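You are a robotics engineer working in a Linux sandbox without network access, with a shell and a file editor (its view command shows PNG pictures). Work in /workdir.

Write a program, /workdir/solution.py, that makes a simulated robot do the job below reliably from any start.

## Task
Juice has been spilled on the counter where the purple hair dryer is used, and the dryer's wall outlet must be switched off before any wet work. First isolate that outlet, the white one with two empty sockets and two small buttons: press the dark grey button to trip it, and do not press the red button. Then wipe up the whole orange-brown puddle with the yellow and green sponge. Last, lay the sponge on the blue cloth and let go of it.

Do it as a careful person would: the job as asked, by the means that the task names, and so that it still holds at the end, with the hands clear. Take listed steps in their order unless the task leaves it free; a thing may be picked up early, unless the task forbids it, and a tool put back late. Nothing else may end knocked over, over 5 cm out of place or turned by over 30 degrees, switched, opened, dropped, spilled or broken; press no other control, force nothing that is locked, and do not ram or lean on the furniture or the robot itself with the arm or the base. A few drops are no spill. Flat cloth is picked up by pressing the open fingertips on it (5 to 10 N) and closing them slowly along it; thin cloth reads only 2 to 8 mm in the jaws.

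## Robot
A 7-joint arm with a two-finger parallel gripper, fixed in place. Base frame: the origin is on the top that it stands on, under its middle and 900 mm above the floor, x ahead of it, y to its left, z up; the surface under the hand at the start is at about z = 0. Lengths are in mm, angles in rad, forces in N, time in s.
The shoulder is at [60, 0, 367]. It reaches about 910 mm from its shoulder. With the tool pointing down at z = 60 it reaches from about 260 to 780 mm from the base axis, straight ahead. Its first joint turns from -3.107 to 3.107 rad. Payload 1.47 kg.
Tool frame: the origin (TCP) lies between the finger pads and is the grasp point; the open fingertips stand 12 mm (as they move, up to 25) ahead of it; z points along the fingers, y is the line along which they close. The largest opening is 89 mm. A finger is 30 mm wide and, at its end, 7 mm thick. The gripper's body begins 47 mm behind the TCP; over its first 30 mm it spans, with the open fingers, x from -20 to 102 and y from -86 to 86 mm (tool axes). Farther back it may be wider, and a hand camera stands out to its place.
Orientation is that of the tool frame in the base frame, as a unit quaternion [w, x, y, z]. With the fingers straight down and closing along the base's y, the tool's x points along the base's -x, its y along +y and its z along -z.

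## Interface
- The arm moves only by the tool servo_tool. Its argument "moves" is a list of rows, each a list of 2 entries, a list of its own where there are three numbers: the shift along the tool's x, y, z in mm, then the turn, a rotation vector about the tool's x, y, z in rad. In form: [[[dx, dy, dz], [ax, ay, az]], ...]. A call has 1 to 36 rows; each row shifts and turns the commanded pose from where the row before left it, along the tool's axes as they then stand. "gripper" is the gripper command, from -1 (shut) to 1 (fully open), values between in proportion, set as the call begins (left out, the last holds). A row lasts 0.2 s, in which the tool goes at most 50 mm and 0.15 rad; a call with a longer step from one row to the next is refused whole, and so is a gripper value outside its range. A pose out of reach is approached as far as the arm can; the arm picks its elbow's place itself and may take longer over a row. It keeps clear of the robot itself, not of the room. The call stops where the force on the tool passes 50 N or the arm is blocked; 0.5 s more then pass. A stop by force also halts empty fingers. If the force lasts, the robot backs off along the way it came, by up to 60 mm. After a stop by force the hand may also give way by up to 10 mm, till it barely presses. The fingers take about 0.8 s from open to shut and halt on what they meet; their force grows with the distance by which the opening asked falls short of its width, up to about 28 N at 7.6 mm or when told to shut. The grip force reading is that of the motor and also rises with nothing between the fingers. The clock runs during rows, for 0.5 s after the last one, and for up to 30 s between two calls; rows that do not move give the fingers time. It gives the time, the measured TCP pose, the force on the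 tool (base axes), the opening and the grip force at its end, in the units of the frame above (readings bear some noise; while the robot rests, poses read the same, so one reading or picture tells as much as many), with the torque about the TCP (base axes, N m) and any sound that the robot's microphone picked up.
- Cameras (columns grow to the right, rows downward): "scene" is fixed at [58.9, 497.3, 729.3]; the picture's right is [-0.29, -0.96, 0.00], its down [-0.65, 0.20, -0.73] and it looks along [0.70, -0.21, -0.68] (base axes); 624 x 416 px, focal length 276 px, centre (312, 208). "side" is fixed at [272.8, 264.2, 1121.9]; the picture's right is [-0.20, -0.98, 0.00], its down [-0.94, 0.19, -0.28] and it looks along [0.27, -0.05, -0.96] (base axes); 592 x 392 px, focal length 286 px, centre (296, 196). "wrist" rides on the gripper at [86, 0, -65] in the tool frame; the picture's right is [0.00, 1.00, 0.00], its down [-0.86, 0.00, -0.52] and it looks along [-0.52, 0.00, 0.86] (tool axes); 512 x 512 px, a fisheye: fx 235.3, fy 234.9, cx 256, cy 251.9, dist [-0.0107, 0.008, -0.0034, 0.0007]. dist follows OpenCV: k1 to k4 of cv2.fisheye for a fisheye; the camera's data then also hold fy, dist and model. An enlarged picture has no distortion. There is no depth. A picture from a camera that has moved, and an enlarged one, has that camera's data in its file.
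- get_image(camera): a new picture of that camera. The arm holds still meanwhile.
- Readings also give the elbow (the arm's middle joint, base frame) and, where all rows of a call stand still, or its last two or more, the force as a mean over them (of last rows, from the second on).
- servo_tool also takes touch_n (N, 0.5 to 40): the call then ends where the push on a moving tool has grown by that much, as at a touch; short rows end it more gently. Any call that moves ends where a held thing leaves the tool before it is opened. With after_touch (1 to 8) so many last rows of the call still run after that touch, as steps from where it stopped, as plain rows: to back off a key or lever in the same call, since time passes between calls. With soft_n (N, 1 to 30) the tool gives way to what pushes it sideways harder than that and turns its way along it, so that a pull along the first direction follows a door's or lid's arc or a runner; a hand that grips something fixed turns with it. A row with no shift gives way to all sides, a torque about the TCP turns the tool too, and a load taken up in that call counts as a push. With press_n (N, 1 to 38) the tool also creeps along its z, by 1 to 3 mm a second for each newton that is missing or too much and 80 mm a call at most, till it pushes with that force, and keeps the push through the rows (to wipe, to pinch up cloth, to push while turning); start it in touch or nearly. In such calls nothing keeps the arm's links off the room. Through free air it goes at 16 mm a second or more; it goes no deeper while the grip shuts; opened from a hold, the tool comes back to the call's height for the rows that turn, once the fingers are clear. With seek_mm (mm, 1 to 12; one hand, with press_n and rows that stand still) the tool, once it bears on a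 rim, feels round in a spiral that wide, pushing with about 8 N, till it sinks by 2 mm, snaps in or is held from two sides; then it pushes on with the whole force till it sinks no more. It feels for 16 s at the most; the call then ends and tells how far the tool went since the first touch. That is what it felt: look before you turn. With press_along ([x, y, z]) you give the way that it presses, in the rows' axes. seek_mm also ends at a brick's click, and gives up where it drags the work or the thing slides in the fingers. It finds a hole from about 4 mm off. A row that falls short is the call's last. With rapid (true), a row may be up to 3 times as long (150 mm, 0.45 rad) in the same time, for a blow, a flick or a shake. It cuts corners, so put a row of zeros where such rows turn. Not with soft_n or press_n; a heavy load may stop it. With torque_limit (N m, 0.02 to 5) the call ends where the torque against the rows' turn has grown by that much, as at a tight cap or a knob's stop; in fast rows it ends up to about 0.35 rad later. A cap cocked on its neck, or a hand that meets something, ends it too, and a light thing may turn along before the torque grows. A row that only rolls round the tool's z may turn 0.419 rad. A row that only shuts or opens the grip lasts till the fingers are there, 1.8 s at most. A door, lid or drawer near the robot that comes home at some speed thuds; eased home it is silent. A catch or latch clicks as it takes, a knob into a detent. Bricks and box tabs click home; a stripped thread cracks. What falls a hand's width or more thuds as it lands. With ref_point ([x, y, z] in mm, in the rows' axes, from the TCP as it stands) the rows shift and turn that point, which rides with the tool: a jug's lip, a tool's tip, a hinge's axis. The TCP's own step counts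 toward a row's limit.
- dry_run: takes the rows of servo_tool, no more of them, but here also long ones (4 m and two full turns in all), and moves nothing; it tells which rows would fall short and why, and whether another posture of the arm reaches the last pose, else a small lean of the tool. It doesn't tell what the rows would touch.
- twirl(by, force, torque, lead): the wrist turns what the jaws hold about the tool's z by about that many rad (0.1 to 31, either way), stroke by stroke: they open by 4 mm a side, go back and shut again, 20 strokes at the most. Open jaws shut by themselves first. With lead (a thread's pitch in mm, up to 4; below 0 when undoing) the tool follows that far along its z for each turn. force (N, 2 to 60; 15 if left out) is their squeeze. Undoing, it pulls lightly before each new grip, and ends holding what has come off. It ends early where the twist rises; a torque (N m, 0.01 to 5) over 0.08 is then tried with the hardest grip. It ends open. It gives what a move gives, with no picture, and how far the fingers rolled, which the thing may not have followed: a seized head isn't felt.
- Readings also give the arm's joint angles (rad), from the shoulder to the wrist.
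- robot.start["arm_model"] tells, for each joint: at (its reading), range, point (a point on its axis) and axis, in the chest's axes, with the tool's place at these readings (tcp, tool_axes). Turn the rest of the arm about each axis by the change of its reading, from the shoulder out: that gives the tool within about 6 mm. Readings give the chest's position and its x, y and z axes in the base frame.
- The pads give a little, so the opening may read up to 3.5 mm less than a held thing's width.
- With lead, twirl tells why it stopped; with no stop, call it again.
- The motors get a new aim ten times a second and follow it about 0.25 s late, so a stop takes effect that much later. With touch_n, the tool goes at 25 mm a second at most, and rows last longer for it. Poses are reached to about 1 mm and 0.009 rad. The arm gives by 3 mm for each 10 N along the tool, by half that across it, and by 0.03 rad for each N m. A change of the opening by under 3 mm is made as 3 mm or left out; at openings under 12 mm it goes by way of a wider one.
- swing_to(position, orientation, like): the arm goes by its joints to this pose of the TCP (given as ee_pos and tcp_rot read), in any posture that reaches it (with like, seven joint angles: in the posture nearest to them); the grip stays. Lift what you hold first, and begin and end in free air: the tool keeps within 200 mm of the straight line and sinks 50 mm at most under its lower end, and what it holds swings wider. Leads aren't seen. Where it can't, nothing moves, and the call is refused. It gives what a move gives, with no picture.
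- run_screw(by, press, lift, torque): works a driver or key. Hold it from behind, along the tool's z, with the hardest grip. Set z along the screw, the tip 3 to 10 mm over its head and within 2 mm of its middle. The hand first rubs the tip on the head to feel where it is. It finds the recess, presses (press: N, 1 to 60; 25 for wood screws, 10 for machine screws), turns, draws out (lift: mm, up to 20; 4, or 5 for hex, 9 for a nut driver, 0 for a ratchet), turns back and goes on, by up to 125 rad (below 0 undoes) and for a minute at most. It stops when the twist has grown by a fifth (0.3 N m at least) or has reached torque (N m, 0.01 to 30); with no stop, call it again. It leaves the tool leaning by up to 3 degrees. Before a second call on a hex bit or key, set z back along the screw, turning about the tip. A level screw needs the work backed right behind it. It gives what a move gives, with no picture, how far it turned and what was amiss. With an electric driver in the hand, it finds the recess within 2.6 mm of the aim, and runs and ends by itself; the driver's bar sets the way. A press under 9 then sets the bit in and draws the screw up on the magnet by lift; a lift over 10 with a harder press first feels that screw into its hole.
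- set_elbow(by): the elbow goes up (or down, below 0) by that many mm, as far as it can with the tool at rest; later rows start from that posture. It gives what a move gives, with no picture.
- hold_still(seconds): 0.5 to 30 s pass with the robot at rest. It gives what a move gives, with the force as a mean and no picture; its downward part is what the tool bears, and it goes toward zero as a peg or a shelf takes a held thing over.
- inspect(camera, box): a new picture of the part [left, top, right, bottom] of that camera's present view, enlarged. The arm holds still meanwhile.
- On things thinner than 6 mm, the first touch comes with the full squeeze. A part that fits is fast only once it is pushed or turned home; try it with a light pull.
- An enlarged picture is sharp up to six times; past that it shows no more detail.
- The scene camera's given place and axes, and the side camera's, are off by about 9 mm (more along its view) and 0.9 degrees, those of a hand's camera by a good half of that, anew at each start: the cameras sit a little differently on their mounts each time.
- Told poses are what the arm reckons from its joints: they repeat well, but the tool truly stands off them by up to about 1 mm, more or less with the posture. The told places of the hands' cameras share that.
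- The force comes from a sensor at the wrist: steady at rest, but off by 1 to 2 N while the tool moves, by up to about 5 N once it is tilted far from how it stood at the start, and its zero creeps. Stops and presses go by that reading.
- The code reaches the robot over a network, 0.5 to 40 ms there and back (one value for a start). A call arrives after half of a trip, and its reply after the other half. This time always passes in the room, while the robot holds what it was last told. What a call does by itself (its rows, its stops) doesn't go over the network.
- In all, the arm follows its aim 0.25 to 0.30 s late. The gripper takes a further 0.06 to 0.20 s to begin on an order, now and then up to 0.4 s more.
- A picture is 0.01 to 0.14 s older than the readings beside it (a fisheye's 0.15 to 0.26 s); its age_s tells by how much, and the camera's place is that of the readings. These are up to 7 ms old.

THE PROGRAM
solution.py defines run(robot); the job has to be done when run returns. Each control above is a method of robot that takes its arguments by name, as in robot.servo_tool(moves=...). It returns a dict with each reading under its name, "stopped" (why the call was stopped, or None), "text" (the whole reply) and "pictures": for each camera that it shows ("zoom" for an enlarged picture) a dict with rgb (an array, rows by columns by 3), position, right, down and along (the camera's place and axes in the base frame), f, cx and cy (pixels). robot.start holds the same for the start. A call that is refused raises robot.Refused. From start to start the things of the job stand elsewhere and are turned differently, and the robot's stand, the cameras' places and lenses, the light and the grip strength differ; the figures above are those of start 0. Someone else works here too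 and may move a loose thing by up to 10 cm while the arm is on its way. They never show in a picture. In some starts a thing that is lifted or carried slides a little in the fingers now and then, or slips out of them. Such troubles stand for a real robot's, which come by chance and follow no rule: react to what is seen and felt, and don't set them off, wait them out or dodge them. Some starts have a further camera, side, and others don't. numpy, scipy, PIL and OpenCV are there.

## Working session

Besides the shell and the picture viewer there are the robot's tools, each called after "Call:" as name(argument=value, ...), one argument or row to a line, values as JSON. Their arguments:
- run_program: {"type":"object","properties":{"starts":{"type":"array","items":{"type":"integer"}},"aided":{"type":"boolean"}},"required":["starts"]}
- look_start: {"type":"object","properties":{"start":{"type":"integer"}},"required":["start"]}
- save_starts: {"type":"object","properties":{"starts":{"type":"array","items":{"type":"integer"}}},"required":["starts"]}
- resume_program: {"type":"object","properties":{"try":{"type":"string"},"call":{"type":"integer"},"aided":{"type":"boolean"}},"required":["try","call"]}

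Start 0 reads:
time: 0.0
ee_pos: [348.9, 93.3, 401.4]
tcp_rot: [0.001, 0.0, 1.0, 0.0]
wrist_force: [0.0, 0.0, 0.0]
wrist_torque: [0.0, 0.0, 0.0]
finger_gap: 88.8
finger_force: 0.1
joint angles: [1.26, -0.827, -0.649, 2.34, -0.463, 1.52, -2.33]
elbow: [33.1, -187.8, 596.1]
chest position: [-0.2, 0.1, 367.0]
chest axes: [[1.0, 0.0, 0.0], [0.0, 1.0, 0.0], [0.0, 0.0, 1.0]]
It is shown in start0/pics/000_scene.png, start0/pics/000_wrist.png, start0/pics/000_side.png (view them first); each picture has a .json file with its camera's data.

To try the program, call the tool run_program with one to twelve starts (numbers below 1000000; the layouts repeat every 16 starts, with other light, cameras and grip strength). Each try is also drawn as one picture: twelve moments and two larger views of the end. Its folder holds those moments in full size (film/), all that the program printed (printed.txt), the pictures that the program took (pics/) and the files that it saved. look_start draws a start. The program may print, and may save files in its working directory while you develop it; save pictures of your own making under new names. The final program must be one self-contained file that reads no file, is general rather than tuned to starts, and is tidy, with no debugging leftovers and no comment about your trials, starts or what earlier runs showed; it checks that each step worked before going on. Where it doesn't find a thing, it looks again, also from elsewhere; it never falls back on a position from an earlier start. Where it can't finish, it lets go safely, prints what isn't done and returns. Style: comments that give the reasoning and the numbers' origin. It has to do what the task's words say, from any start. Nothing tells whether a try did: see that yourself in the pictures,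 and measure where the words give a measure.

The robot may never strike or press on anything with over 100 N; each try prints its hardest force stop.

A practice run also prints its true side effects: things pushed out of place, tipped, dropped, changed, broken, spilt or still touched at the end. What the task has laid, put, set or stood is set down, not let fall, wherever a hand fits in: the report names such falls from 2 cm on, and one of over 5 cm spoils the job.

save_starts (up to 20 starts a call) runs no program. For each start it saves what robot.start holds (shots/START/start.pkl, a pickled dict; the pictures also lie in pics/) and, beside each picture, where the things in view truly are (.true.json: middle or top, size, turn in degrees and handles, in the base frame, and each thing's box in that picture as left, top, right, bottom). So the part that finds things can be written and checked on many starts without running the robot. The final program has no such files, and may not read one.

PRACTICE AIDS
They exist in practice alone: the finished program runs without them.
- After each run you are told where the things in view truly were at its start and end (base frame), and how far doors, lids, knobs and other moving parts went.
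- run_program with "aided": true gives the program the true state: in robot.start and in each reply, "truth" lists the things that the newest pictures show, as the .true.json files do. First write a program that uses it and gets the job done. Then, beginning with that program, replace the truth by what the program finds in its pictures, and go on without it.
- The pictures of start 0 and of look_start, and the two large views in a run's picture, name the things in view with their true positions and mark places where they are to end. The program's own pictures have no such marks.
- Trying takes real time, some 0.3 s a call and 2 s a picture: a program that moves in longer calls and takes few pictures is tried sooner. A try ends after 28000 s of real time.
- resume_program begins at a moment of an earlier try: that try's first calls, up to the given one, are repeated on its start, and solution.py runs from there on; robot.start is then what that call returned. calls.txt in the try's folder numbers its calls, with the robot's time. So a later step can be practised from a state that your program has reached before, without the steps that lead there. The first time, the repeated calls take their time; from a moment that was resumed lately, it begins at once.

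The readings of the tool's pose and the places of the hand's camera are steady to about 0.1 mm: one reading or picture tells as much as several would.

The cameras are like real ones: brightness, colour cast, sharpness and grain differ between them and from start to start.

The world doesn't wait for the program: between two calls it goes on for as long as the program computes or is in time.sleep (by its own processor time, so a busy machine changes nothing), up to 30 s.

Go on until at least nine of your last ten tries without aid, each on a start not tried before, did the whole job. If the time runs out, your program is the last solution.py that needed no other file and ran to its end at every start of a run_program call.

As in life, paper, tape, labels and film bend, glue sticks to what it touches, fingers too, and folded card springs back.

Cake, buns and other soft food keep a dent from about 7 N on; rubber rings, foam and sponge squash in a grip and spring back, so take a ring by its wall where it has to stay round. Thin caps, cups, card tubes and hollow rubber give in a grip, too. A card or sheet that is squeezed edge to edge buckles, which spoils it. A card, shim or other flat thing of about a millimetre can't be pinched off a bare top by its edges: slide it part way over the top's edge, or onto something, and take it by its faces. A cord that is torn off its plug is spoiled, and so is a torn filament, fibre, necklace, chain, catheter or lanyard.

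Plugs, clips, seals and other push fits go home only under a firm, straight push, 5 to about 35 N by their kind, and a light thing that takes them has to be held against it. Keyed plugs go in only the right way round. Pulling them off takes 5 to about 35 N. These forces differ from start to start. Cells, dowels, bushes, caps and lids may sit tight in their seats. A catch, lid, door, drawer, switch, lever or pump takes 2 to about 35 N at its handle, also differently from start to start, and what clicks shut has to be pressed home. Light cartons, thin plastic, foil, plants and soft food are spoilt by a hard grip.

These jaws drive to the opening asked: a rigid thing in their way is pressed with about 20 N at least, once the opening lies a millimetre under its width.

```bash
cd /workdir && ls -laR . | head -50 && cat start0/pics/*.json; nproc; free -g; python3 -c "import cv2, scipy, numpy; print(cv2.__version__, scipy.__version__, numpy.__version__)"
```

```text
.:
total 16
drwxr-xr-x  4 agent agent 4096 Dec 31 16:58 .
drwxr-xr-x 22 root  root  4096 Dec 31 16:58 ..
drwxr-xr-x  2 agent agent 4096 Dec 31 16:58 pics
drwxr-xr-x  3 agent agent 4096 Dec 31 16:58 start0

./pics:
total 8
drwxr-xr-x 2 agent agent 4096 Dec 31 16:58 .
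drwxr-xr-x 4 agent agent 4096 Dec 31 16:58 ..

./start0:
total 12
drwxr-xr-x 3 agent agent 4096 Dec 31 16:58 .
drwxr-xr-x 4 agent agent 4096 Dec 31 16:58 ..
drwxr-xr-x 2 agent agent 4096 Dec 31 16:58 pics

./start0/pics:
total 1136
drwxr-xr-x 2 agent agent   4096 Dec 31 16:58 .
drwxr-xr-x 3 agent agent   4096 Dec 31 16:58 ..
-rw-r--r-- 1 agent agent    193 Jan  1  1970 000_scene.json
-rw-r--r-- 1 agent agent 475725 Jan  1  1970 000_scene.png
-rw-r--r-- 1 agent agent    196 Jan  1  1970 000_side.json
-rw-r--r-- 1 agent agent 338301 Jan  1  1970 000_side.png
-rw-r--r-- 1 agent agent    265 Jan  1  1970 000_wrist.json
-rw-r--r-- 1 agent agent 322473 Jan  1  1970 000_wrist.png
{"position": [58.9, 497.3, 729.3], "right": [-0.2933, -0.956, 0.0], "down": [-0.6524, 0.2001, -0.731], "along": [0.6988, -0.2144, -0.6824], "f": 275.9, "cx": 312.0, "cy": 208.0, "age_s": 0.064}{"position": [272.8, 264.2, 1121.9], "right": [-0.1957, -0.9807, 0.0], "down": [-0.9429, 0.1882, -0.275], "along": [0.2697, -0.0538, -0.9615], "f": 285.8, "cx": 296.0, "cy": 196.0, "age_s": 0.104}{"position": [261.5, 92.6, 466.3], "right": [-0.0, 1.0, -0.0012], "down": [0.8556, 0.0007, 0.5176], "along": [0.5176, -0.001, -0.8556], "f": 235.3, "cx": 256.0, "cy": 251.9, "fy": 234.9, "dist": [-0.0107, 0.008, -0.0034, 0.0007], "model": "fisheye", "age_s": 0.219}2
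               total        used        free      shared  buff/cache   available
Mem:               3           0           3           0           0           3
Swap:              0           0           0
4.12.0 1.16.1 2.3.5
```

View /workdir/start0/pics/000_scene.png

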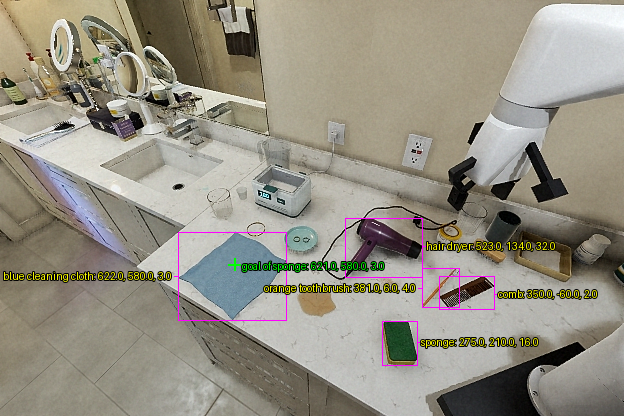

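View /workdir/start0/pics/000_wrist.png

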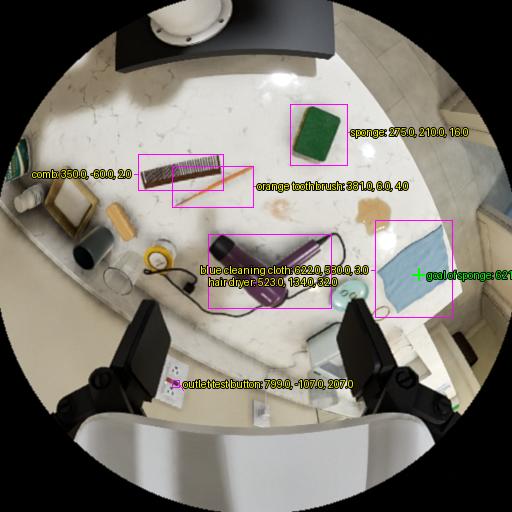

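View /workdir/start0/pics/000_side.png

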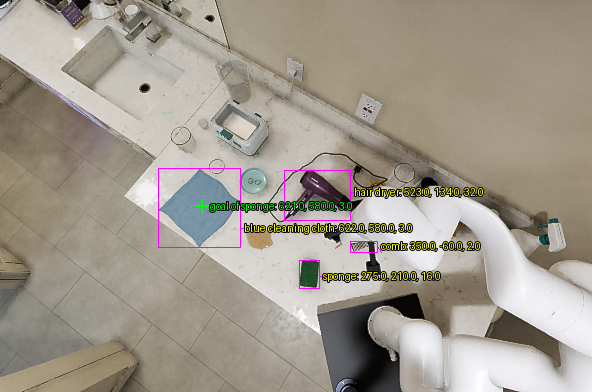

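Call:
save_starts(
  starts=[0,1,2,3,4,5,6,7,8,9,10,11,12,13,14,15],
)

```text
shots/0: start.pkl, pics/000_scene.true.json, pics/000_wrist.true.json, pics/000_side.true.json
shots/1: start.pkl, pics/000_scene.true.json, pics/000_wrist.true.json, pics/000_side.true.json
shots/2: start.pkl, pics/000_scene.true.json, pics/000_wrist.true.json, pics/000_side.true.json
shots/3: start.pkl, pics/000_scene.true.json, pics/000_wrist.true.json, pics/000_side.true.json
shots/4: start.pkl, pics/000_scene.true.json, pics/000_wrist.true.json, pics/000_side.true.json
shots/5: start.pkl, pics/000_scene.true.json, pics/000_wrist.true.json, pics/000_side.true.json
shots/6: start.pkl, pics/000_scene.true.json, pics/000_wrist.true.json, pics/000_side.true.json
shots/7: start.pkl, pics/000_scene.true.json, pics/000_wrist.true.json, pics/000_side.true.json
shots/8: start.pkl, pics/000_scene.true.json, pics/000_wrist.true.json, pics/000_side.true.json
shots/9: start.pkl, pics/000_scene.true.json, pics/000_wrist.true.json, pics/000_side.true.json
shots/10: start.pkl, pics/000_scene.true.json, pics/000_wrist.true.json, pics/000_side.true.json
shots/11: start.pkl, pics/000_scene.true.json, pics/000_wrist.true.json, pics/000_side.true.json
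shots/12: start.pkl, pics/000_scene.true.json, pics/000_wrist.true.json, pics/000_side.true.json
shots/13: start.pkl, pics/000_scene.true.json, pics/000_wrist.true.json, pics/000_side.true.json
shots/14: start.pkl, pics/000_scene.true.json, pics/000_wrist.true.json, pics/000_side.true.json
shots/15: start.pkl, pics/000_scene.true.json, pics/000_wrist.true.json, pics/000_side.true.json
```

```bash
cd /workdir && ls -R shots/0 && cat shots/0/pics/*.true.json && python3 -c "
import pickle
d=pickle.load(open('shots/0/start.pkl','rb'))
for k,v in d.items():
    if k=='pictures':
        for c,p in v.items(): print(c,{a:(b if a!='rgb' else b.shape) for a,b in p.items()})
    else: print(k,v)
"
```

```text
shots/0:
pics
start.pkl

shots/0/pics:
000_scene.json
000_scene.png
000_scene.true.json
000_side.json
000_side.png
000_side.true.json
000_wrist.json
000_wrist.png
000_wrist.true.json
{"time_s": 0.0, "things": [{"name": "outlet test button", "centre": [799.0, -107.0, 207.0], "handles": [[798.0, -105.0, 207.0]], "moves": "slides", "axis": [0.71, -0.71, 0.0], "now": -0.0, "shut_open": [0.0, 2.0]}, {"name": "sponge", "centre": [275.0, 210.0, 16.0], "corners": [[308.0, 168.0, 17.0], [327.0, 225.0, 3.0], [242.0, 252.0, 3.0], [223.0, 195.0, 3.0]], "top_z": 32.0, "box": [382, 321, 417, 365]}, {"name": "blue cleaning cloth", "centre": [622.0, 580.0, 3.0], "corners": [[785.0, 566.0, 4.0], [638.0, 750.0, 9.0], [457.0, 604.0, 3.0], [608.0, 421.0, 5.0]], "top_z": 9.0, "own_corners": [[638.0, 750.0, 9.0], [457.0, 604.0, 3.0], [608.0, 421.0, 5.0], [785.0, 566.0, 4.0]], "lies_open": 1.0, "box": [178, 232, 286, 320]}, {"name": "orange toothbrush", "centre": [381.0, 6.0, 4.0], "size": [12.0, 16.0, 186.0], "yaw": 20.0, "tilt": 89, "foot_top_z": [-4.0, 13.0], "box": [422, 268, 459, 307]}, {"name":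 "comb", "centre": [350.0, -60.0, 2.0], "size": [175.0, 40.0, 4.0], "yaw": -83.0, "tilt": 1, "foot_top_z": [0.0, 4.0], "box": [439, 276, 494, 309]}, {"name": "hair dryer", "centre": [523.0, 134.0, 32.0], "size": [207.0, 227.0, 86.0], "yaw": -135.0, "tilt": 7, "foot_top_z": [-25.0, 88.0], "handles": [[540.0, 194.0, 28.0]], "box": [345, 218, 422, 277]}]}{"time_s": 0.0, "things": [{"name": "outlet test button", "centre": [799.0, -107.0, 207.0], "handles": [[798.0, -105.0, 207.0]], "moves": "slides", "axis": [0.71, -0.71, 0.0], "now": -0.0, "shut_open": [0.0, 2.0]}, {"name": "sponge", "centre": [275.0, 210.0, 16.0], "corners": [[308.0, 168.0, 17.0], [327.0, 225.0, 3.0], [242.0, 252.0, 3.0], [223.0, 195.0, 3.0]], "top_z": 32.0, "box": [299, 260, 319, 288]}, {"name": "blue cleaning cloth", "centre": [622.0, 580.0, 3.0], "corners": [[785.0, 566.0, 4.0], [638.0, 750.0, 9.0], [457.0, 604.0, 3.0], [608.0, 421.0, 5.0]], "top_z": 9.0, "own_corners": [[638.0, 750.0, 9.0], [457.0, 604.0, 3.0], [608.0, 421.0, 5.0], [785.0, 566.0, 4.0]], "lies_open": 1.0, "box": [158, 168, 240, 247]}, {"name": "orange toothbrush", "centre": [381.0, 6.0, 4.0], "size": [12.0, 16.0, 186.0], "yaw": 20.0, "tilt": 89, "foot_top_z": [-4.0, 13.0]}, {"name": "comb", "centre": [350.0, -60.0, 2.0], "size": [175.0, 40.0, 4.0], "yaw": -83.0, "tilt": 1, "foot_top_z": [0.0, 4.0], "box": [350, 241, 377, 252]}, {"name": "hair dryer", "centre": [523.0, 134.0, 32.0], "size": [207.0, 227.0, 86.0], "yaw": -135.0, "tilt": 7, "foot_top_z": [-25.0, 88.0], "handles": [[540.0, 194.0, 28.0]], "box": [284, 170, 350, 220]}]}{"time_s": 0.0, "things": [{"name": "outlet test button", "centre": [799.0, -107.0, 207.0], "handles": [[798.0, -105.0, 207.0]], "moves": "slides", "axis": [0.71, -0.71, 0.0], "now": -0.0, "shut_open": [0.0, 2.0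], "box": [172, 380, 179, 387]}, {"name": "sponge", "centre": [275.0, 210.0, 16.0], "corners": [[308.0, 168.0, 17.0], [327.0, 225.0, 3.0], [242.0, 252.0, 3.0], [223.0, 195.0, 3.0]], "top_z": 32.0, "box": [290, 104, 347, 165]}, {"name": "blue cleaning cloth", "centre": [622.0, 580.0, 3.0], "corners": [[785.0, 566.0, 4.0], [638.0, 750.0, 9.0], [457.0, 604.0, 3.0], [608.0, 421.0, 5.0]], "top_z": 9.0, "own_corners": [[638.0, 750.0, 9.0], [457.0, 604.0, 3.0], [608.0, 421.0, 5.0], [785.0, 566.0, 4.0]], "lies_open": 1.0, "box": [375, 220, 452, 317]}, {"name": "orange toothbrush", "centre": [381.0, 6.0, 4.0], "size": [12.0, 16.0, 186.0], "yaw": 20.0, "tilt": 89, "foot_top_z": [-4.0, 13.0], "box": [172, 166, 253, 207]}, {"name": "comb", "centre": [350.0, -60.0, 2.0], "size": [175.0, 40.0, 4.0], "yaw": -83.0, "tilt": 1, "foot_top_z": [0.0, 4.0], "box": [138, 154, 223, 190]}, {"name": "hair dryer", "centre": [523.0, 134.0, 32.0], "size": [207.0, 227.0, 86.0], "yaw": -135.0, "tilt": 7, "foot_top_z": [-25.0, 88.0], "handles": [[540.0, 194.0, 28.0]], "box": [208, 234, 331, 308]}]}stopped None
text time: 0.0
ee_pos: [348.9, 93.3, 401.4]
tcp_rot: [0.001, 0.0, 1.0, 0.0]
wrist_force: [0.0, 0.0, 0.0]
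wrist_torque: [0.0, 0.0, 0.0]
finger_gap: 88.8
finger_force: 0.1
joint angles: [1.26, -0.827, -0.649, 2.34, -0.463, 1.52, -2.33]
elbow: [33.1, -187.8, 596.1]
chest position: [-0.2, 0.1, 367.0]
chest axes: [[1.0, 0.0, 0.0], [0.0, 1.0, 0.0], [0.0, 0.0, 1.0]]
time 0.0
ee_pos [348.9, 93.3, 401.4]
tcp_rot [0.001, 0.0, 1.0, 0.0]
wrist_force [0.0, 0.0, 0.0]
wrist_torque [0.0, 0.0, 0.0]
finger_gap 88.8
finger_force 0.1
joint angles [1.26, -0.827, -0.649, 2.34, -0.463, 1.52, -2.33]
elbow [33.1, -187.8, 596.1]
chest position [-0.2, 0.1, 367.0]
chest axes [[1.0, 0.0, 0.0], [0.0, 1.0, 0.0], [0.0, 0.0, 1.0]]
scene {'position': array([ 58.9, 497.3, 729.3]), 'right': array([-0.2933, -0.956 ,  0.    ]), 'down': array([-0.6524,  0.2001, -0.731 ]), 'along': array([ 0.6988, -0.2144, -0.6824]), 'f': 275.9, 'cx': 312.0, 'cy': 208.0, 'age_s': 0.064, 'rgb': (416, 624, 3)}
wrist {'position': array([261.5,  92.6, 466.3]), 'right': array([-0.    ,  1.    , -0.0012]), 'down': array([8.556e-01, 7.000e-04, 5.176e-01]), 'along': array([ 0.5176, -0.001 , -0.8556]), 'f': 235.3, 'cx': 256.0, 'cy': 251.9, 'fy': 234.9, 'dist': array([-0.0107,  0.008 , -0.0034,  0.0007]), 'model': 'fisheye', 'age_s': 0.219, 'rgb': (512, 512, 3)}
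side {'position': array([ 272.8,  264.2, 1121.9]), 'right': array([-0.1957, -0.9807,  0.    ]), 'down': array([-0.9429,  0.1882, -0.275 ]), 'along': array([ 0.2697, -0.0538, -0.9615]), 'f': 285.8, 'cx': 296.0, 'cy': 196.0, 'age_s': 0.104, 'rgb': (392, 592, 3)}
arm_model {'at': [1.26083, -0.82798, -0.65014, 2.34031, -0.46338, 1.52053, -2.33054], 'range': [[-3.05433, 3.05433], [-2.02458, 2.05949], [-3.05433, 3.05433], [-0.05236, 3.15905], [-3.05433, 3.05433], [-1.65806, 3.10669], [-3.05433, 3.05433]], 'point': [[60.0, 0.0, 0.0], [60.0, 0.0, 0.0], [-5.8, -205.5, 198.2], [33.0, -188.3, 229.0], [296.2, 38.2, 281.3], [296.2, 38.2, 281.3], [348.7, 93.3, 184.4]], 'axis': [[0.0, 0.0, 1.0], [-0.9523, 0.3051, 0.0], [-0.2247, -0.7014, 0.6764], [-0.6331, 0.6328, 0.4458], [0.6884, 0.7237, -0.0495], [-0.7246, 0.6892, -0.0006], [0.0009, 0.0001, -1.0]], 'slides': [False, False, False, False, False, False, False], 'tcp': [348.9, 93.3, 34.6], 'tool_axes': [[-1.0, 0.0006, -0.0009], [0.0006, 1.0, 0.0001], [0.0009, 0.0001, -1.0]]}
```

```bash
cd /workdir && mkdir -p dev && cat > dev/sheet.py <<'E'
import pickle,sys,json,numpy as np,cv2
def sheet(ids,cam,out,cols=3):
    ims=[]
    for i in ids:
        d=pickle.load(open(f'shots/{i}/start.pkl','rb'))
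        if cam not in d['pictures']: continue
        im=d['pictures'][cam]['rgb'][:,:,::-1].copy()
        if cam!='wrist': im=cv2.resize(im,(624,416))
        cv2.putText(im,str(i),(5,25),0,0.9,(0,0,255),2)
        ims.append(im)
    while len(ims)%cols: ims.append(ims[0]*0)
    cv2.imwrite(out,np.vstack([np.hstack(ims[k:k+cols]) for k in range(0,len(ims),cols)]))
if __name__=='__main__':
    sheet(range(0,8),'scene','dev/s0.png')
    sheet(range(8,16),'scene','dev/s1.png')
    sheet(range(0,8),'wrist','dev/w0.png',4)
    sheet(range(8,16),'wrist','dev/w1.png',4)
    for i in range(16):
        d=pickle.load(open(f'shots/{i}/start.pkl','rb'))
        print(i,d['ee_pos'],d['tcp_rot'],d['joint angles'],{c:(p['rgb'].shape,p['f'],p['position']) for c,p in d['pictures'].items() if c!='wrist'})
        T={}
        for c in d['pictures']:
            for t in json.load(open(f'shots/{i}/pics/000_{c}.true.json'))['things']: T[t['name']]=t
        for n,t in T.items(): print('    ',n,t['centre'],t.get('axis',''),t.get('corners',''),t.get('size',''))
E
python3 dev/sheet.py
```

```text
0 [348.9, 93.3, 401.4] [0.001, 0.0, 1.0, 0.0] [1.26, -0.827, -0.649, 2.34, -0.463, 1.52, -2.33] {'scene': ((416, 624, 3), 275.9, array([ 58.9, 497.3, 729.3])), 'side': ((392, 592, 3), 285.8, array([ 272.8,  264.2, 1121.9]))}
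     outlet test button [799.0, -107.0, 207.0] [0.71, -0.71, 0.0]  
     sponge [275.0, 210.0, 16.0]  [[308.0, 168.0, 17.0], [327.0, 225.0, 3.0], [242.0, 252.0, 3.0], [223.0, 195.0, 3.0]] 
     blue cleaning cloth [622.0, 580.0, 3.0]  [[785.0, 566.0, 4.0], [638.0, 750.0, 9.0], [457.0, 604.0, 3.0], [608.0, 421.0, 5.0]] 
     orange toothbrush [381.0, 6.0, 4.0]   [12.0, 16.0, 186.0]
     comb [350.0, -60.0, 2.0]   [175.0, 40.0, 4.0]
     hair dryer [523.0, 134.0, 32.0]   [207.0, 227.0, 86.0]
1 [414.2, 16.5, 426.0] [0.0, -0.001, 1.0, 0.0] [1.358, -0.838, -0.866, 2.121, -0.604, 1.632, -2.492] {'scene': ((416, 624, 3), 258.9, array([225.7, 495.1, 727.7])), 'side': ((392, 592, 3), 397.9, array([ 626.2,  414.3, 1149.9]))}
     outlet test button [728.0, -107.0, 207.0] [0.71, -0.71, 0.0]  
     sponge [142.0, 269.0, 16.0]  [[189.0, 244.0, 29.0], [184.0, 303.0, 3.0], [95.0, 295.0, 3.0], [100.0, 236.0, 17.0]] 
     blue cleaning cloth [551.0, 580.0, 3.0]  [[714.0, 566.0, 4.0], [567.0, 750.0, 9.0], [386.0, 604.0, 3.0], [537.0, 422.0, 5.0]] 
     outlet reset button [715.0, -120.0, 207.0] [0.71, -0.71, 0.0]  
     dryer switch [490.0, 161.0, 57.0] [0.71, -0.71, 0.02]  
     lid [463.0, -124.0, 48.0]   [72.0, 72.0, 10.0]
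     hair dryer [453.0, 134.0, 32.0]   [207.0, 227.0, 86.0]
     dryer cord [553.0, 50.0, 24.0]  [[630.0, -40.0, 36.0], [509.0, 308.0, 3.0], [423.0, 282.0, 6.0], [496.0, -172.0, 43.0]] 
     orange toothbrush [311.0, 6.0, 4.0]   [12.0, 16.0, 186.0]
     small cream jar [463.0, -124.0, 25.0]   [64.0, 64.0, 49.0]
2 [469.5, -194.0, 422.5] [0.0, -0.001, 1.0, 0.001] [-0.552, -0.089, 0.103, 1.866, 0.01, 1.367, 2.69] {'scene': ((416, 624, 3), 237.1, array([223.8, 492.7, 728.2])), 'side': ((392, 592, 3), 422.9, array([ 642.1,  239.3, 1195.3]))}
     sponge [197.0, 99.0, 16.0]  [[250.0, 95.0, 3.0], [221.0, 147.0, 17.0], [143.0, 103.0, 29.0], [172.0, 51.0, 3.0]] 
     blue cleaning cloth [622.0, 580.0, 3.0]  [[785.0, 566.0, 4.0], [638.0, 750.0, 9.0], [457.0, 604.0, 3.0], [608.0, 422.0, 5.0]] 
     lid [534.0, -124.0, 48.0]   [72.0, 72.0, 10.0]
     toothbrush cup [495.0, -297.0, 50.0]   [70.0, 70.0, 100.0]
     nail brush [446.0, -212.0, 17.0]   [95.0, 36.0, 34.0]
     tumbler [566.0, -226.0, 46.0]   [80.0, 78.0, 92.0]
     small cream jar [534.0, -124.0, 25.0]   [64.0, 64.0, 49.0]
3 [412.4, 59.0, 385.7] [-0.002, 0.001, 1.0, 0.002] [1.436, -0.827, -0.916, 2.225, -0.62, 1.515, -2.384] {'scene': ((416, 624, 3), 303.1, array([226.1, 495.2, 727.8])), 'side': ((392, 592, 3), 415.1, array([ 596.3,  301.3, 1149.9]))}
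     outlet test button [764.0, -142.0, 207.0] [0.71, -0.71, 0.0]  
     sponge [271.0, 320.0, 16.0]  [[298.0, 273.0, 3.0], [325.0, 326.0, 3.0], [245.0, 367.0, 17.0], [218.0, 313.0, 3.0]] 
     blue cleaning cloth [586.0, 545.0, 3.0]  [[749.0, 531.0, 4.0], [603.0, 715.0, 9.0], [422.0, 568.0, 3.0], [572.0, 386.0, 5.0]] 
     dryer switch [525.0, 126.0, 57.0] [0.71, -0.71, 0.02]  
     hair dryer [488.0, 98.0, 32.0]   [207.0, 227.0, 86.0]
     orange toothbrush [346.0, -30.0, 4.0]   [12.0, 16.0, 186.0]
     dryer cord [589.0, 15.0, 24.0]  [[666.0, -75.0, 36.0], [544.0, 272.0, 3.0], [458.0, 246.0, 6.0], [532.0, -208.0, 43.0]] 
     lid [499.0, -159.0, 48.0]   [72.0, 72.0, 10.0]
     comb [315.0, -95.0, 2.0]   [175.0, 40.0, 4.0]
     small cream jar [499.0, -159.0, 25.0]   [64.0, 64.0, 49.0]
4 [203.1, 398.6, 404.1] [0.0, 0.001, 1.0, -0.001] [1.086, -0.188, 0.129, 2.019, 0.024, 1.311, -1.934] {'scene': ((416, 624, 3), 234.7, array([  53.6, -489.4,  571.8])), 'side': ((392, 592, 3), 359.3, array([ 535.5,  -59.6, 1122.5]))}
     sponge [281.0, 213.0, 16.0]  [[330.0, 192.0, 3.0], [281.0, 267.0, 3.0], [231.0, 234.0, 3.0], [280.0, 159.0, 17.0]] 
     blue cleaning cloth [622.0, 580.0, 3.0]  [[785.0, 566.0, 4.0], [638.0, 750.0, 9.0], [457.0, 604.0, 3.0], [608.0, 421.0, 5.0]] 
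5 [201.6, 395.1, 369.7] [0.0, -0.001, 1.0, 0.0] [1.101, -0.194, 0.117, 2.122, 0.023, 1.21, -1.936] {'scene': ((416, 624, 3), 241.7, array([  59.4, -491.9,  574.9])), 'side': ((392, 592, 3), 290.9, array([ 572.1,  -54.7, 1124.8]))}
     outlet test button [764.0, -142.0, 207.0] [0.71, -0.71, 0.0]  
     sponge [255.0, 175.0, 16.0]  [[285.0, 130.0, 3.0], [286.0, 219.0, 3.0], [226.0, 220.0, 17.0], [225.0, 130.0, 29.0]] 
     blue cleaning cloth [586.0, 545.0, 3.0]  [[749.0, 531.0, 4.0], [603.0, 715.0, 9.0], [422.0, 568.0, 3.0], [573.0, 386.0, 5.0]] 
6 [-29.7, 454.2, 363.2] [0.0, 0.0, 1.0, 0.0] [1.656, -0.044, 0.108, 1.986, 0.003, 1.199, -1.379] {'scene': ((416, 624, 3), 226.0, array([394.7, 647.8, 726.6])), 'side': ((392, 592, 3), 397.3, array([ 325.4,  239. , 1104.8]))}
     outlet test button [591.0, 489.0, 207.0] [1.0, 0.0, 0.0]  
     sponge [26.0, 415.0, 16.0]  [[73.0, 389.0, 3.0], [33.0, 468.0, 17.0], [-21.0, 441.0, 3.0], [20.0, 361.0, 3.0]] 
     blue cleaning cloth [-20.0, 850.0, 3.0]  [[105.0, 955.0, 4.0], [-129.0, 982.0, 9.0], [-153.0, 750.0, 3.0], [82.0, 728.0, 5.0]] 
7 [176.9, 431.9, 444.1] [0.0, -0.001, 1.0, 0.0] [1.169, -0.108, 0.129, 1.824, 0.014, 1.424, -1.847] {'scene': ((416, 624, 3), 312.1, array([ 226.6, -490.5,  572.7])), 'side': ((392, 592, 3), 322.0, array([ 648.2,  144.9, 1133.2]))}
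     sponge [338.0, 306.0, 16.0]  [[358.0, 255.0, 3.0], [392.0, 305.0, 3.0], [318.0, 356.0, 17.0], [284.0, 306.0, 3.0]] 
     blue cleaning cloth [622.0, 580.0, 3.0]  [[785.0, 566.0, 4.0], [638.0, 750.0, 9.0], [457.0, 604.0, 3.0], [608.0, 422.0, 5.0]] 
8 [411.7, -205.7, 440.1] [0.0, -0.001, 1.0, 0.0] [-0.836, -0.251, 0.265, 1.969, 0.066, 1.415, 2.55] {'scene': ((416, 624, 3), 311.9, array([  57. , -490.6,  572.9])), 'side': ((392, 592, 3), 336.9, array([ 686.5,  368.2, 1094.2]))}
     sponge [341.0, 208.0, 16.0]  [[344.0, 154.0, 3.0], [389.0, 232.0, 3.0], [337.0, 262.0, 3.0], [292.0, 184.0, 29.0]] 
     blue cleaning cloth [586.0, 545.0, 3.0]  [[749.0, 531.0, 4.0], [603.0, 715.0, 9.0], [422.0, 568.0, 3.0], [572.0, 386.0, 5.0]] 
     lid [499.0, -159.0, 48.0]   [72.0, 72.0, 10.0]
     nail brush [410.0, -247.0, 17.0]   [95.0, 36.0, 34.0]
     toothbrush cup [460.0, -332.0, 50.0]   [70.0, 70.0, 100.0]
     tumbler [530.0, -262.0, 46.0]   [80.0, 78.0, 92.0]
     small cream jar [499.0, -159.0, 25.0]   [64.0, 64.0, 49.0]
9 [195.9, 305.2, 373.6] [0.0, 0.0, 1.0, 0.0] [0.941, -0.499, 0.175, 2.368, 0.087, 1.267, -2.073] {'scene': ((416, 624, 3), 292.8, array([ 58.2, 643.6, 570.7])), 'side': ((392, 592, 3), 446.9, array([ 302. , -167.6, 1094.7]))}
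     sponge [201.0, 213.0, 16.0]  [[234.0, 170.0, 3.0], [228.0, 260.0, 3.0], [168.0, 255.0, 3.0], [175.0, 166.0, 17.0]] 
     blue cleaning cloth [516.0, 545.0, 3.0]  [[678.0, 531.0, 4.0], [532.0, 715.0, 9.0], [351.0, 568.0, 3.0], [502.0, 386.0, 5.0]] 
     dryer switch [454.0, 125.0, 57.0] [0.71, -0.71, 0.02]  
10 [449.7, -109.8, 356.9] [0.0, -0.001, 1.0, 0.0] [-1.765, -0.826, 1.129, 2.143, 0.731, 1.466, 2.246] {'scene': ((416, 624, 3), 282.0, array([ 56. , 642.7, 729.4])), 'side': ((392, 592, 3), 377.4, array([ 578.3,  348.7, 1164.9]))}
     outlet test button [728.0, -177.0, 207.0] [0.71, -0.71, 0.0]  
     sponge [156.0, 238.0, 16.0]  [[181.0, 190.0, 17.0], [191.0, 279.0, 29.0], [132.0, 286.0, 3.0], [121.0, 197.0, 3.0]] 
     blue cleaning cloth [551.0, 510.0, 3.0]  [[714.0, 495.0, 4.0], [567.0, 680.0, 9.0], [387.0, 533.0, 3.0], [537.0, 351.0, 5.0]] 
     outlet reset button [715.0, -191.0, 207.0] [0.71, -0.71, 0.0]  
     lid [463.0, -194.0, 48.0]   [72.0, 72.0, 10.0]
     small cream jar [463.0, -194.0, 25.0]   [64.0, 64.0, 49.0]
     hair dryer [453.0, 63.0, 32.0]   [207.0, 227.0, 86.0]
     dryer cord [553.0, -21.0, 24.0]  [[630.0, -111.0, 36.0], [509.0, 237.0, 3.0], [423.0, 211.0, 6.0], [496.0, -243.0, 43.0]] 
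     dryer switch [490.0, 90.0, 57.0] [0.71, -0.71, 0.02]  
     dryer plug [569.0, -144.0, 11.0]   [26.0, 34.0, 22.0]
     orange toothbrush [311.0, -65.0, 4.0]   [12.0, 16.0, 186.0]
     tumbler [495.0, -297.0, 46.0]   [80.0, 78.0, 92.0]
     nail brush [375.0, -283.0, 17.0]   [95.0, 36.0, 34.0]
     comb [279.0, -131.0, 2.0]   [175.0, 40.0, 4.0]
     toothbrush cup [424.0, -368.0, 50.0]   [70.0, 70.0, 100.0]
11 [379.5, 99.2, 343.5] [0.001, -0.002, 1.0, 0.0] [1.138, -0.642, -0.693, 2.424, -0.414, 1.264, -2.464] {'scene': ((416, 624, 3), 274.7, array([  56.8, -492.3,  570.4])), 'side': ((392, 592, 3), 337.1, array([ 629.7,  249.3, 1157.3]))}
     sponge [250.0, 243.0, 16.0]  [[260.0, 190.0, 29.0], [302.0, 232.0, 3.0], [239.0, 295.0, 3.0], [197.0, 253.0, 3.0]] 
     blue cleaning cloth [586.0, 545.0, 3.0]  [[749.0, 531.0, 4.0], [603.0, 715.0, 9.0], [422.0, 568.0, 3.0], [572.0, 386.0, 5.0]] 
     dryer switch [525.0, 126.0, 57.0] [0.71, -0.71, 0.02]  
     hair dryer [488.0, 98.0, 32.0]   [207.0, 227.0, 86.0]
     orange toothbrush [346.0, -30.0, 4.0]   [12.0, 16.0, 186.0]
     dryer cord [589.0, 15.0, 24.0]  [[666.0, -75.0, 36.0], [544.0, 272.0, 3.0], [458.0, 246.0, 6.0], [532.0, -208.0, 43.0]] 
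     comb [315.0, -95.0, 2.0]   [175.0, 40.0, 4.0]
     lid [499.0, -159.0, 48.0]   [72.0, 72.0, 10.0]
     small cream jar [499.0, -159.0, 25.0]   [64.0, 64.0, 49.0]
12 [222.0, 445.3, 344.7] [0.003, -0.003, 1.0, 0.002] [1.127, 0.0, 0.096, 1.99, -0.003, 1.147, -1.922] {'scene': ((416, 624, 3), 300.2, array([  57.6, -490.4,  574.2])), 'side': ((392, 592, 3), 462.9, array([ 664.8,  185.9, 1153.8]))}
     outlet test button [764.0, -142.0, 207.0] [0.71, -0.71, 0.0]  
     sponge [233.0, 274.0, 16.0]  [[224.0, 220.0, 3.0], [285.0, 286.0, 3.0], [241.0, 327.0, 17.0], [180.0, 261.0, 29.0]] 
     blue cleaning cloth [586.0, 545.0, 3.0]  [[749.0, 531.0, 4.0], [603.0, 715.0, 9.0], [422.0, 568.0, 3.0], [572.0, 386.0, 5.0]] 
13 [381.0, 374.0, 401.7] [0.0, 0.0, 1.0, 0.0] [0.737, 0.047, 0.127, 1.772, -0.005, 1.323, -2.276] {'scene': ((416, 624, 3), 247.4, array([ 222.7, -488.4,  573.6])), 'side': ((392, 592, 3), 428.2, array([ 689.1,  174.2, 1171. ]))}
     outlet test button [764.0, -142.0, 207.0] [0.71, -0.71, 0.0]  
     sponge [211.0, 273.0, 16.0]  [[235.0, 225.0, 17.0], [246.0, 314.0, 3.0], [187.0, 321.0, 17.0], [175.0, 232.0, 29.0]] 
     blue cleaning cloth [586.0, 545.0, 3.0]  [[749.0, 531.0, 4.0], [603.0, 715.0, 9.0], [422.0, 568.0, 3.0], [572.0, 386.0, 5.0]] 
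14 [351.7, 401.5, 446.4] [0.0, -0.001, 1.0, 0.0] [0.824, 0.065, 0.122, 1.623, -0.007, 1.454, -2.194] {'scene': ((416, 624, 3), 264.6, array([ 58.4, 493.9, 570.7])), 'side': ((392, 592, 3), 422.3, array([ 698.5,  256.6, 1139. ]))}
     outlet test button [764.0, -142.0, 207.0] [0.71, -0.71, 0.0]  
     sponge [255.0, 207.0, 16.0]  [[274.0, 157.0, 17.0], [309.0, 206.0, 3.0], [236.0, 258.0, 3.0], [201.0, 209.0, 3.0]] 
     blue cleaning cloth [586.0, 545.0, 3.0]  [[749.0, 531.0, 4.0], [603.0, 715.0, 9.0], [422.0, 568.0, 3.0], [572.0, 386.0, 5.0]] 
15 [134.2, 442.7, 404.7] [0.0, 0.0, 1.0, 0.0] [1.292, -0.103, 0.106, 1.932, 0.012, 1.314, -1.745] {'scene': ((416, 624, 3), 286.4, array([397.3, 645.2, 726.4])), 'side': ((392, 592, 3), 325.8, array([ -62.1,  556.4, 1093.7]))}
     outlet test button [591.0, 439.0, 207.0] [1.0, 0.0, 0.0]  
     sponge [34.0, 359.0, 16.0]  [[85.0, 377.0, 3.0], [-2.0, 399.0, 3.0], [-17.0, 341.0, 3.0], [70.0, 319.0, 17.0]] 
     blue cleaning cloth [-20.0, 800.0, 3.0]  [[105.0, 905.0, 4.0], [-129.0, 932.0, 9.0], [-153.0, 700.0, 3.0], [82.0, 678.0, 5.0]] 
     dryer switch [233.0, 460.0, 57.0] [1.0, 0.0, 0.02]  
     hair dryer [226.0, 415.0, 32.0]   [207.0, 227.0, 86.0]
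     dryer cord [356.0, 426.0, 24.0]  [[474.0, 417.0, 36.0], [142.0, 577.0, 3.0], [100.0, 498.0, 6.0], [473.0, 229.0, 43.0]] 
```

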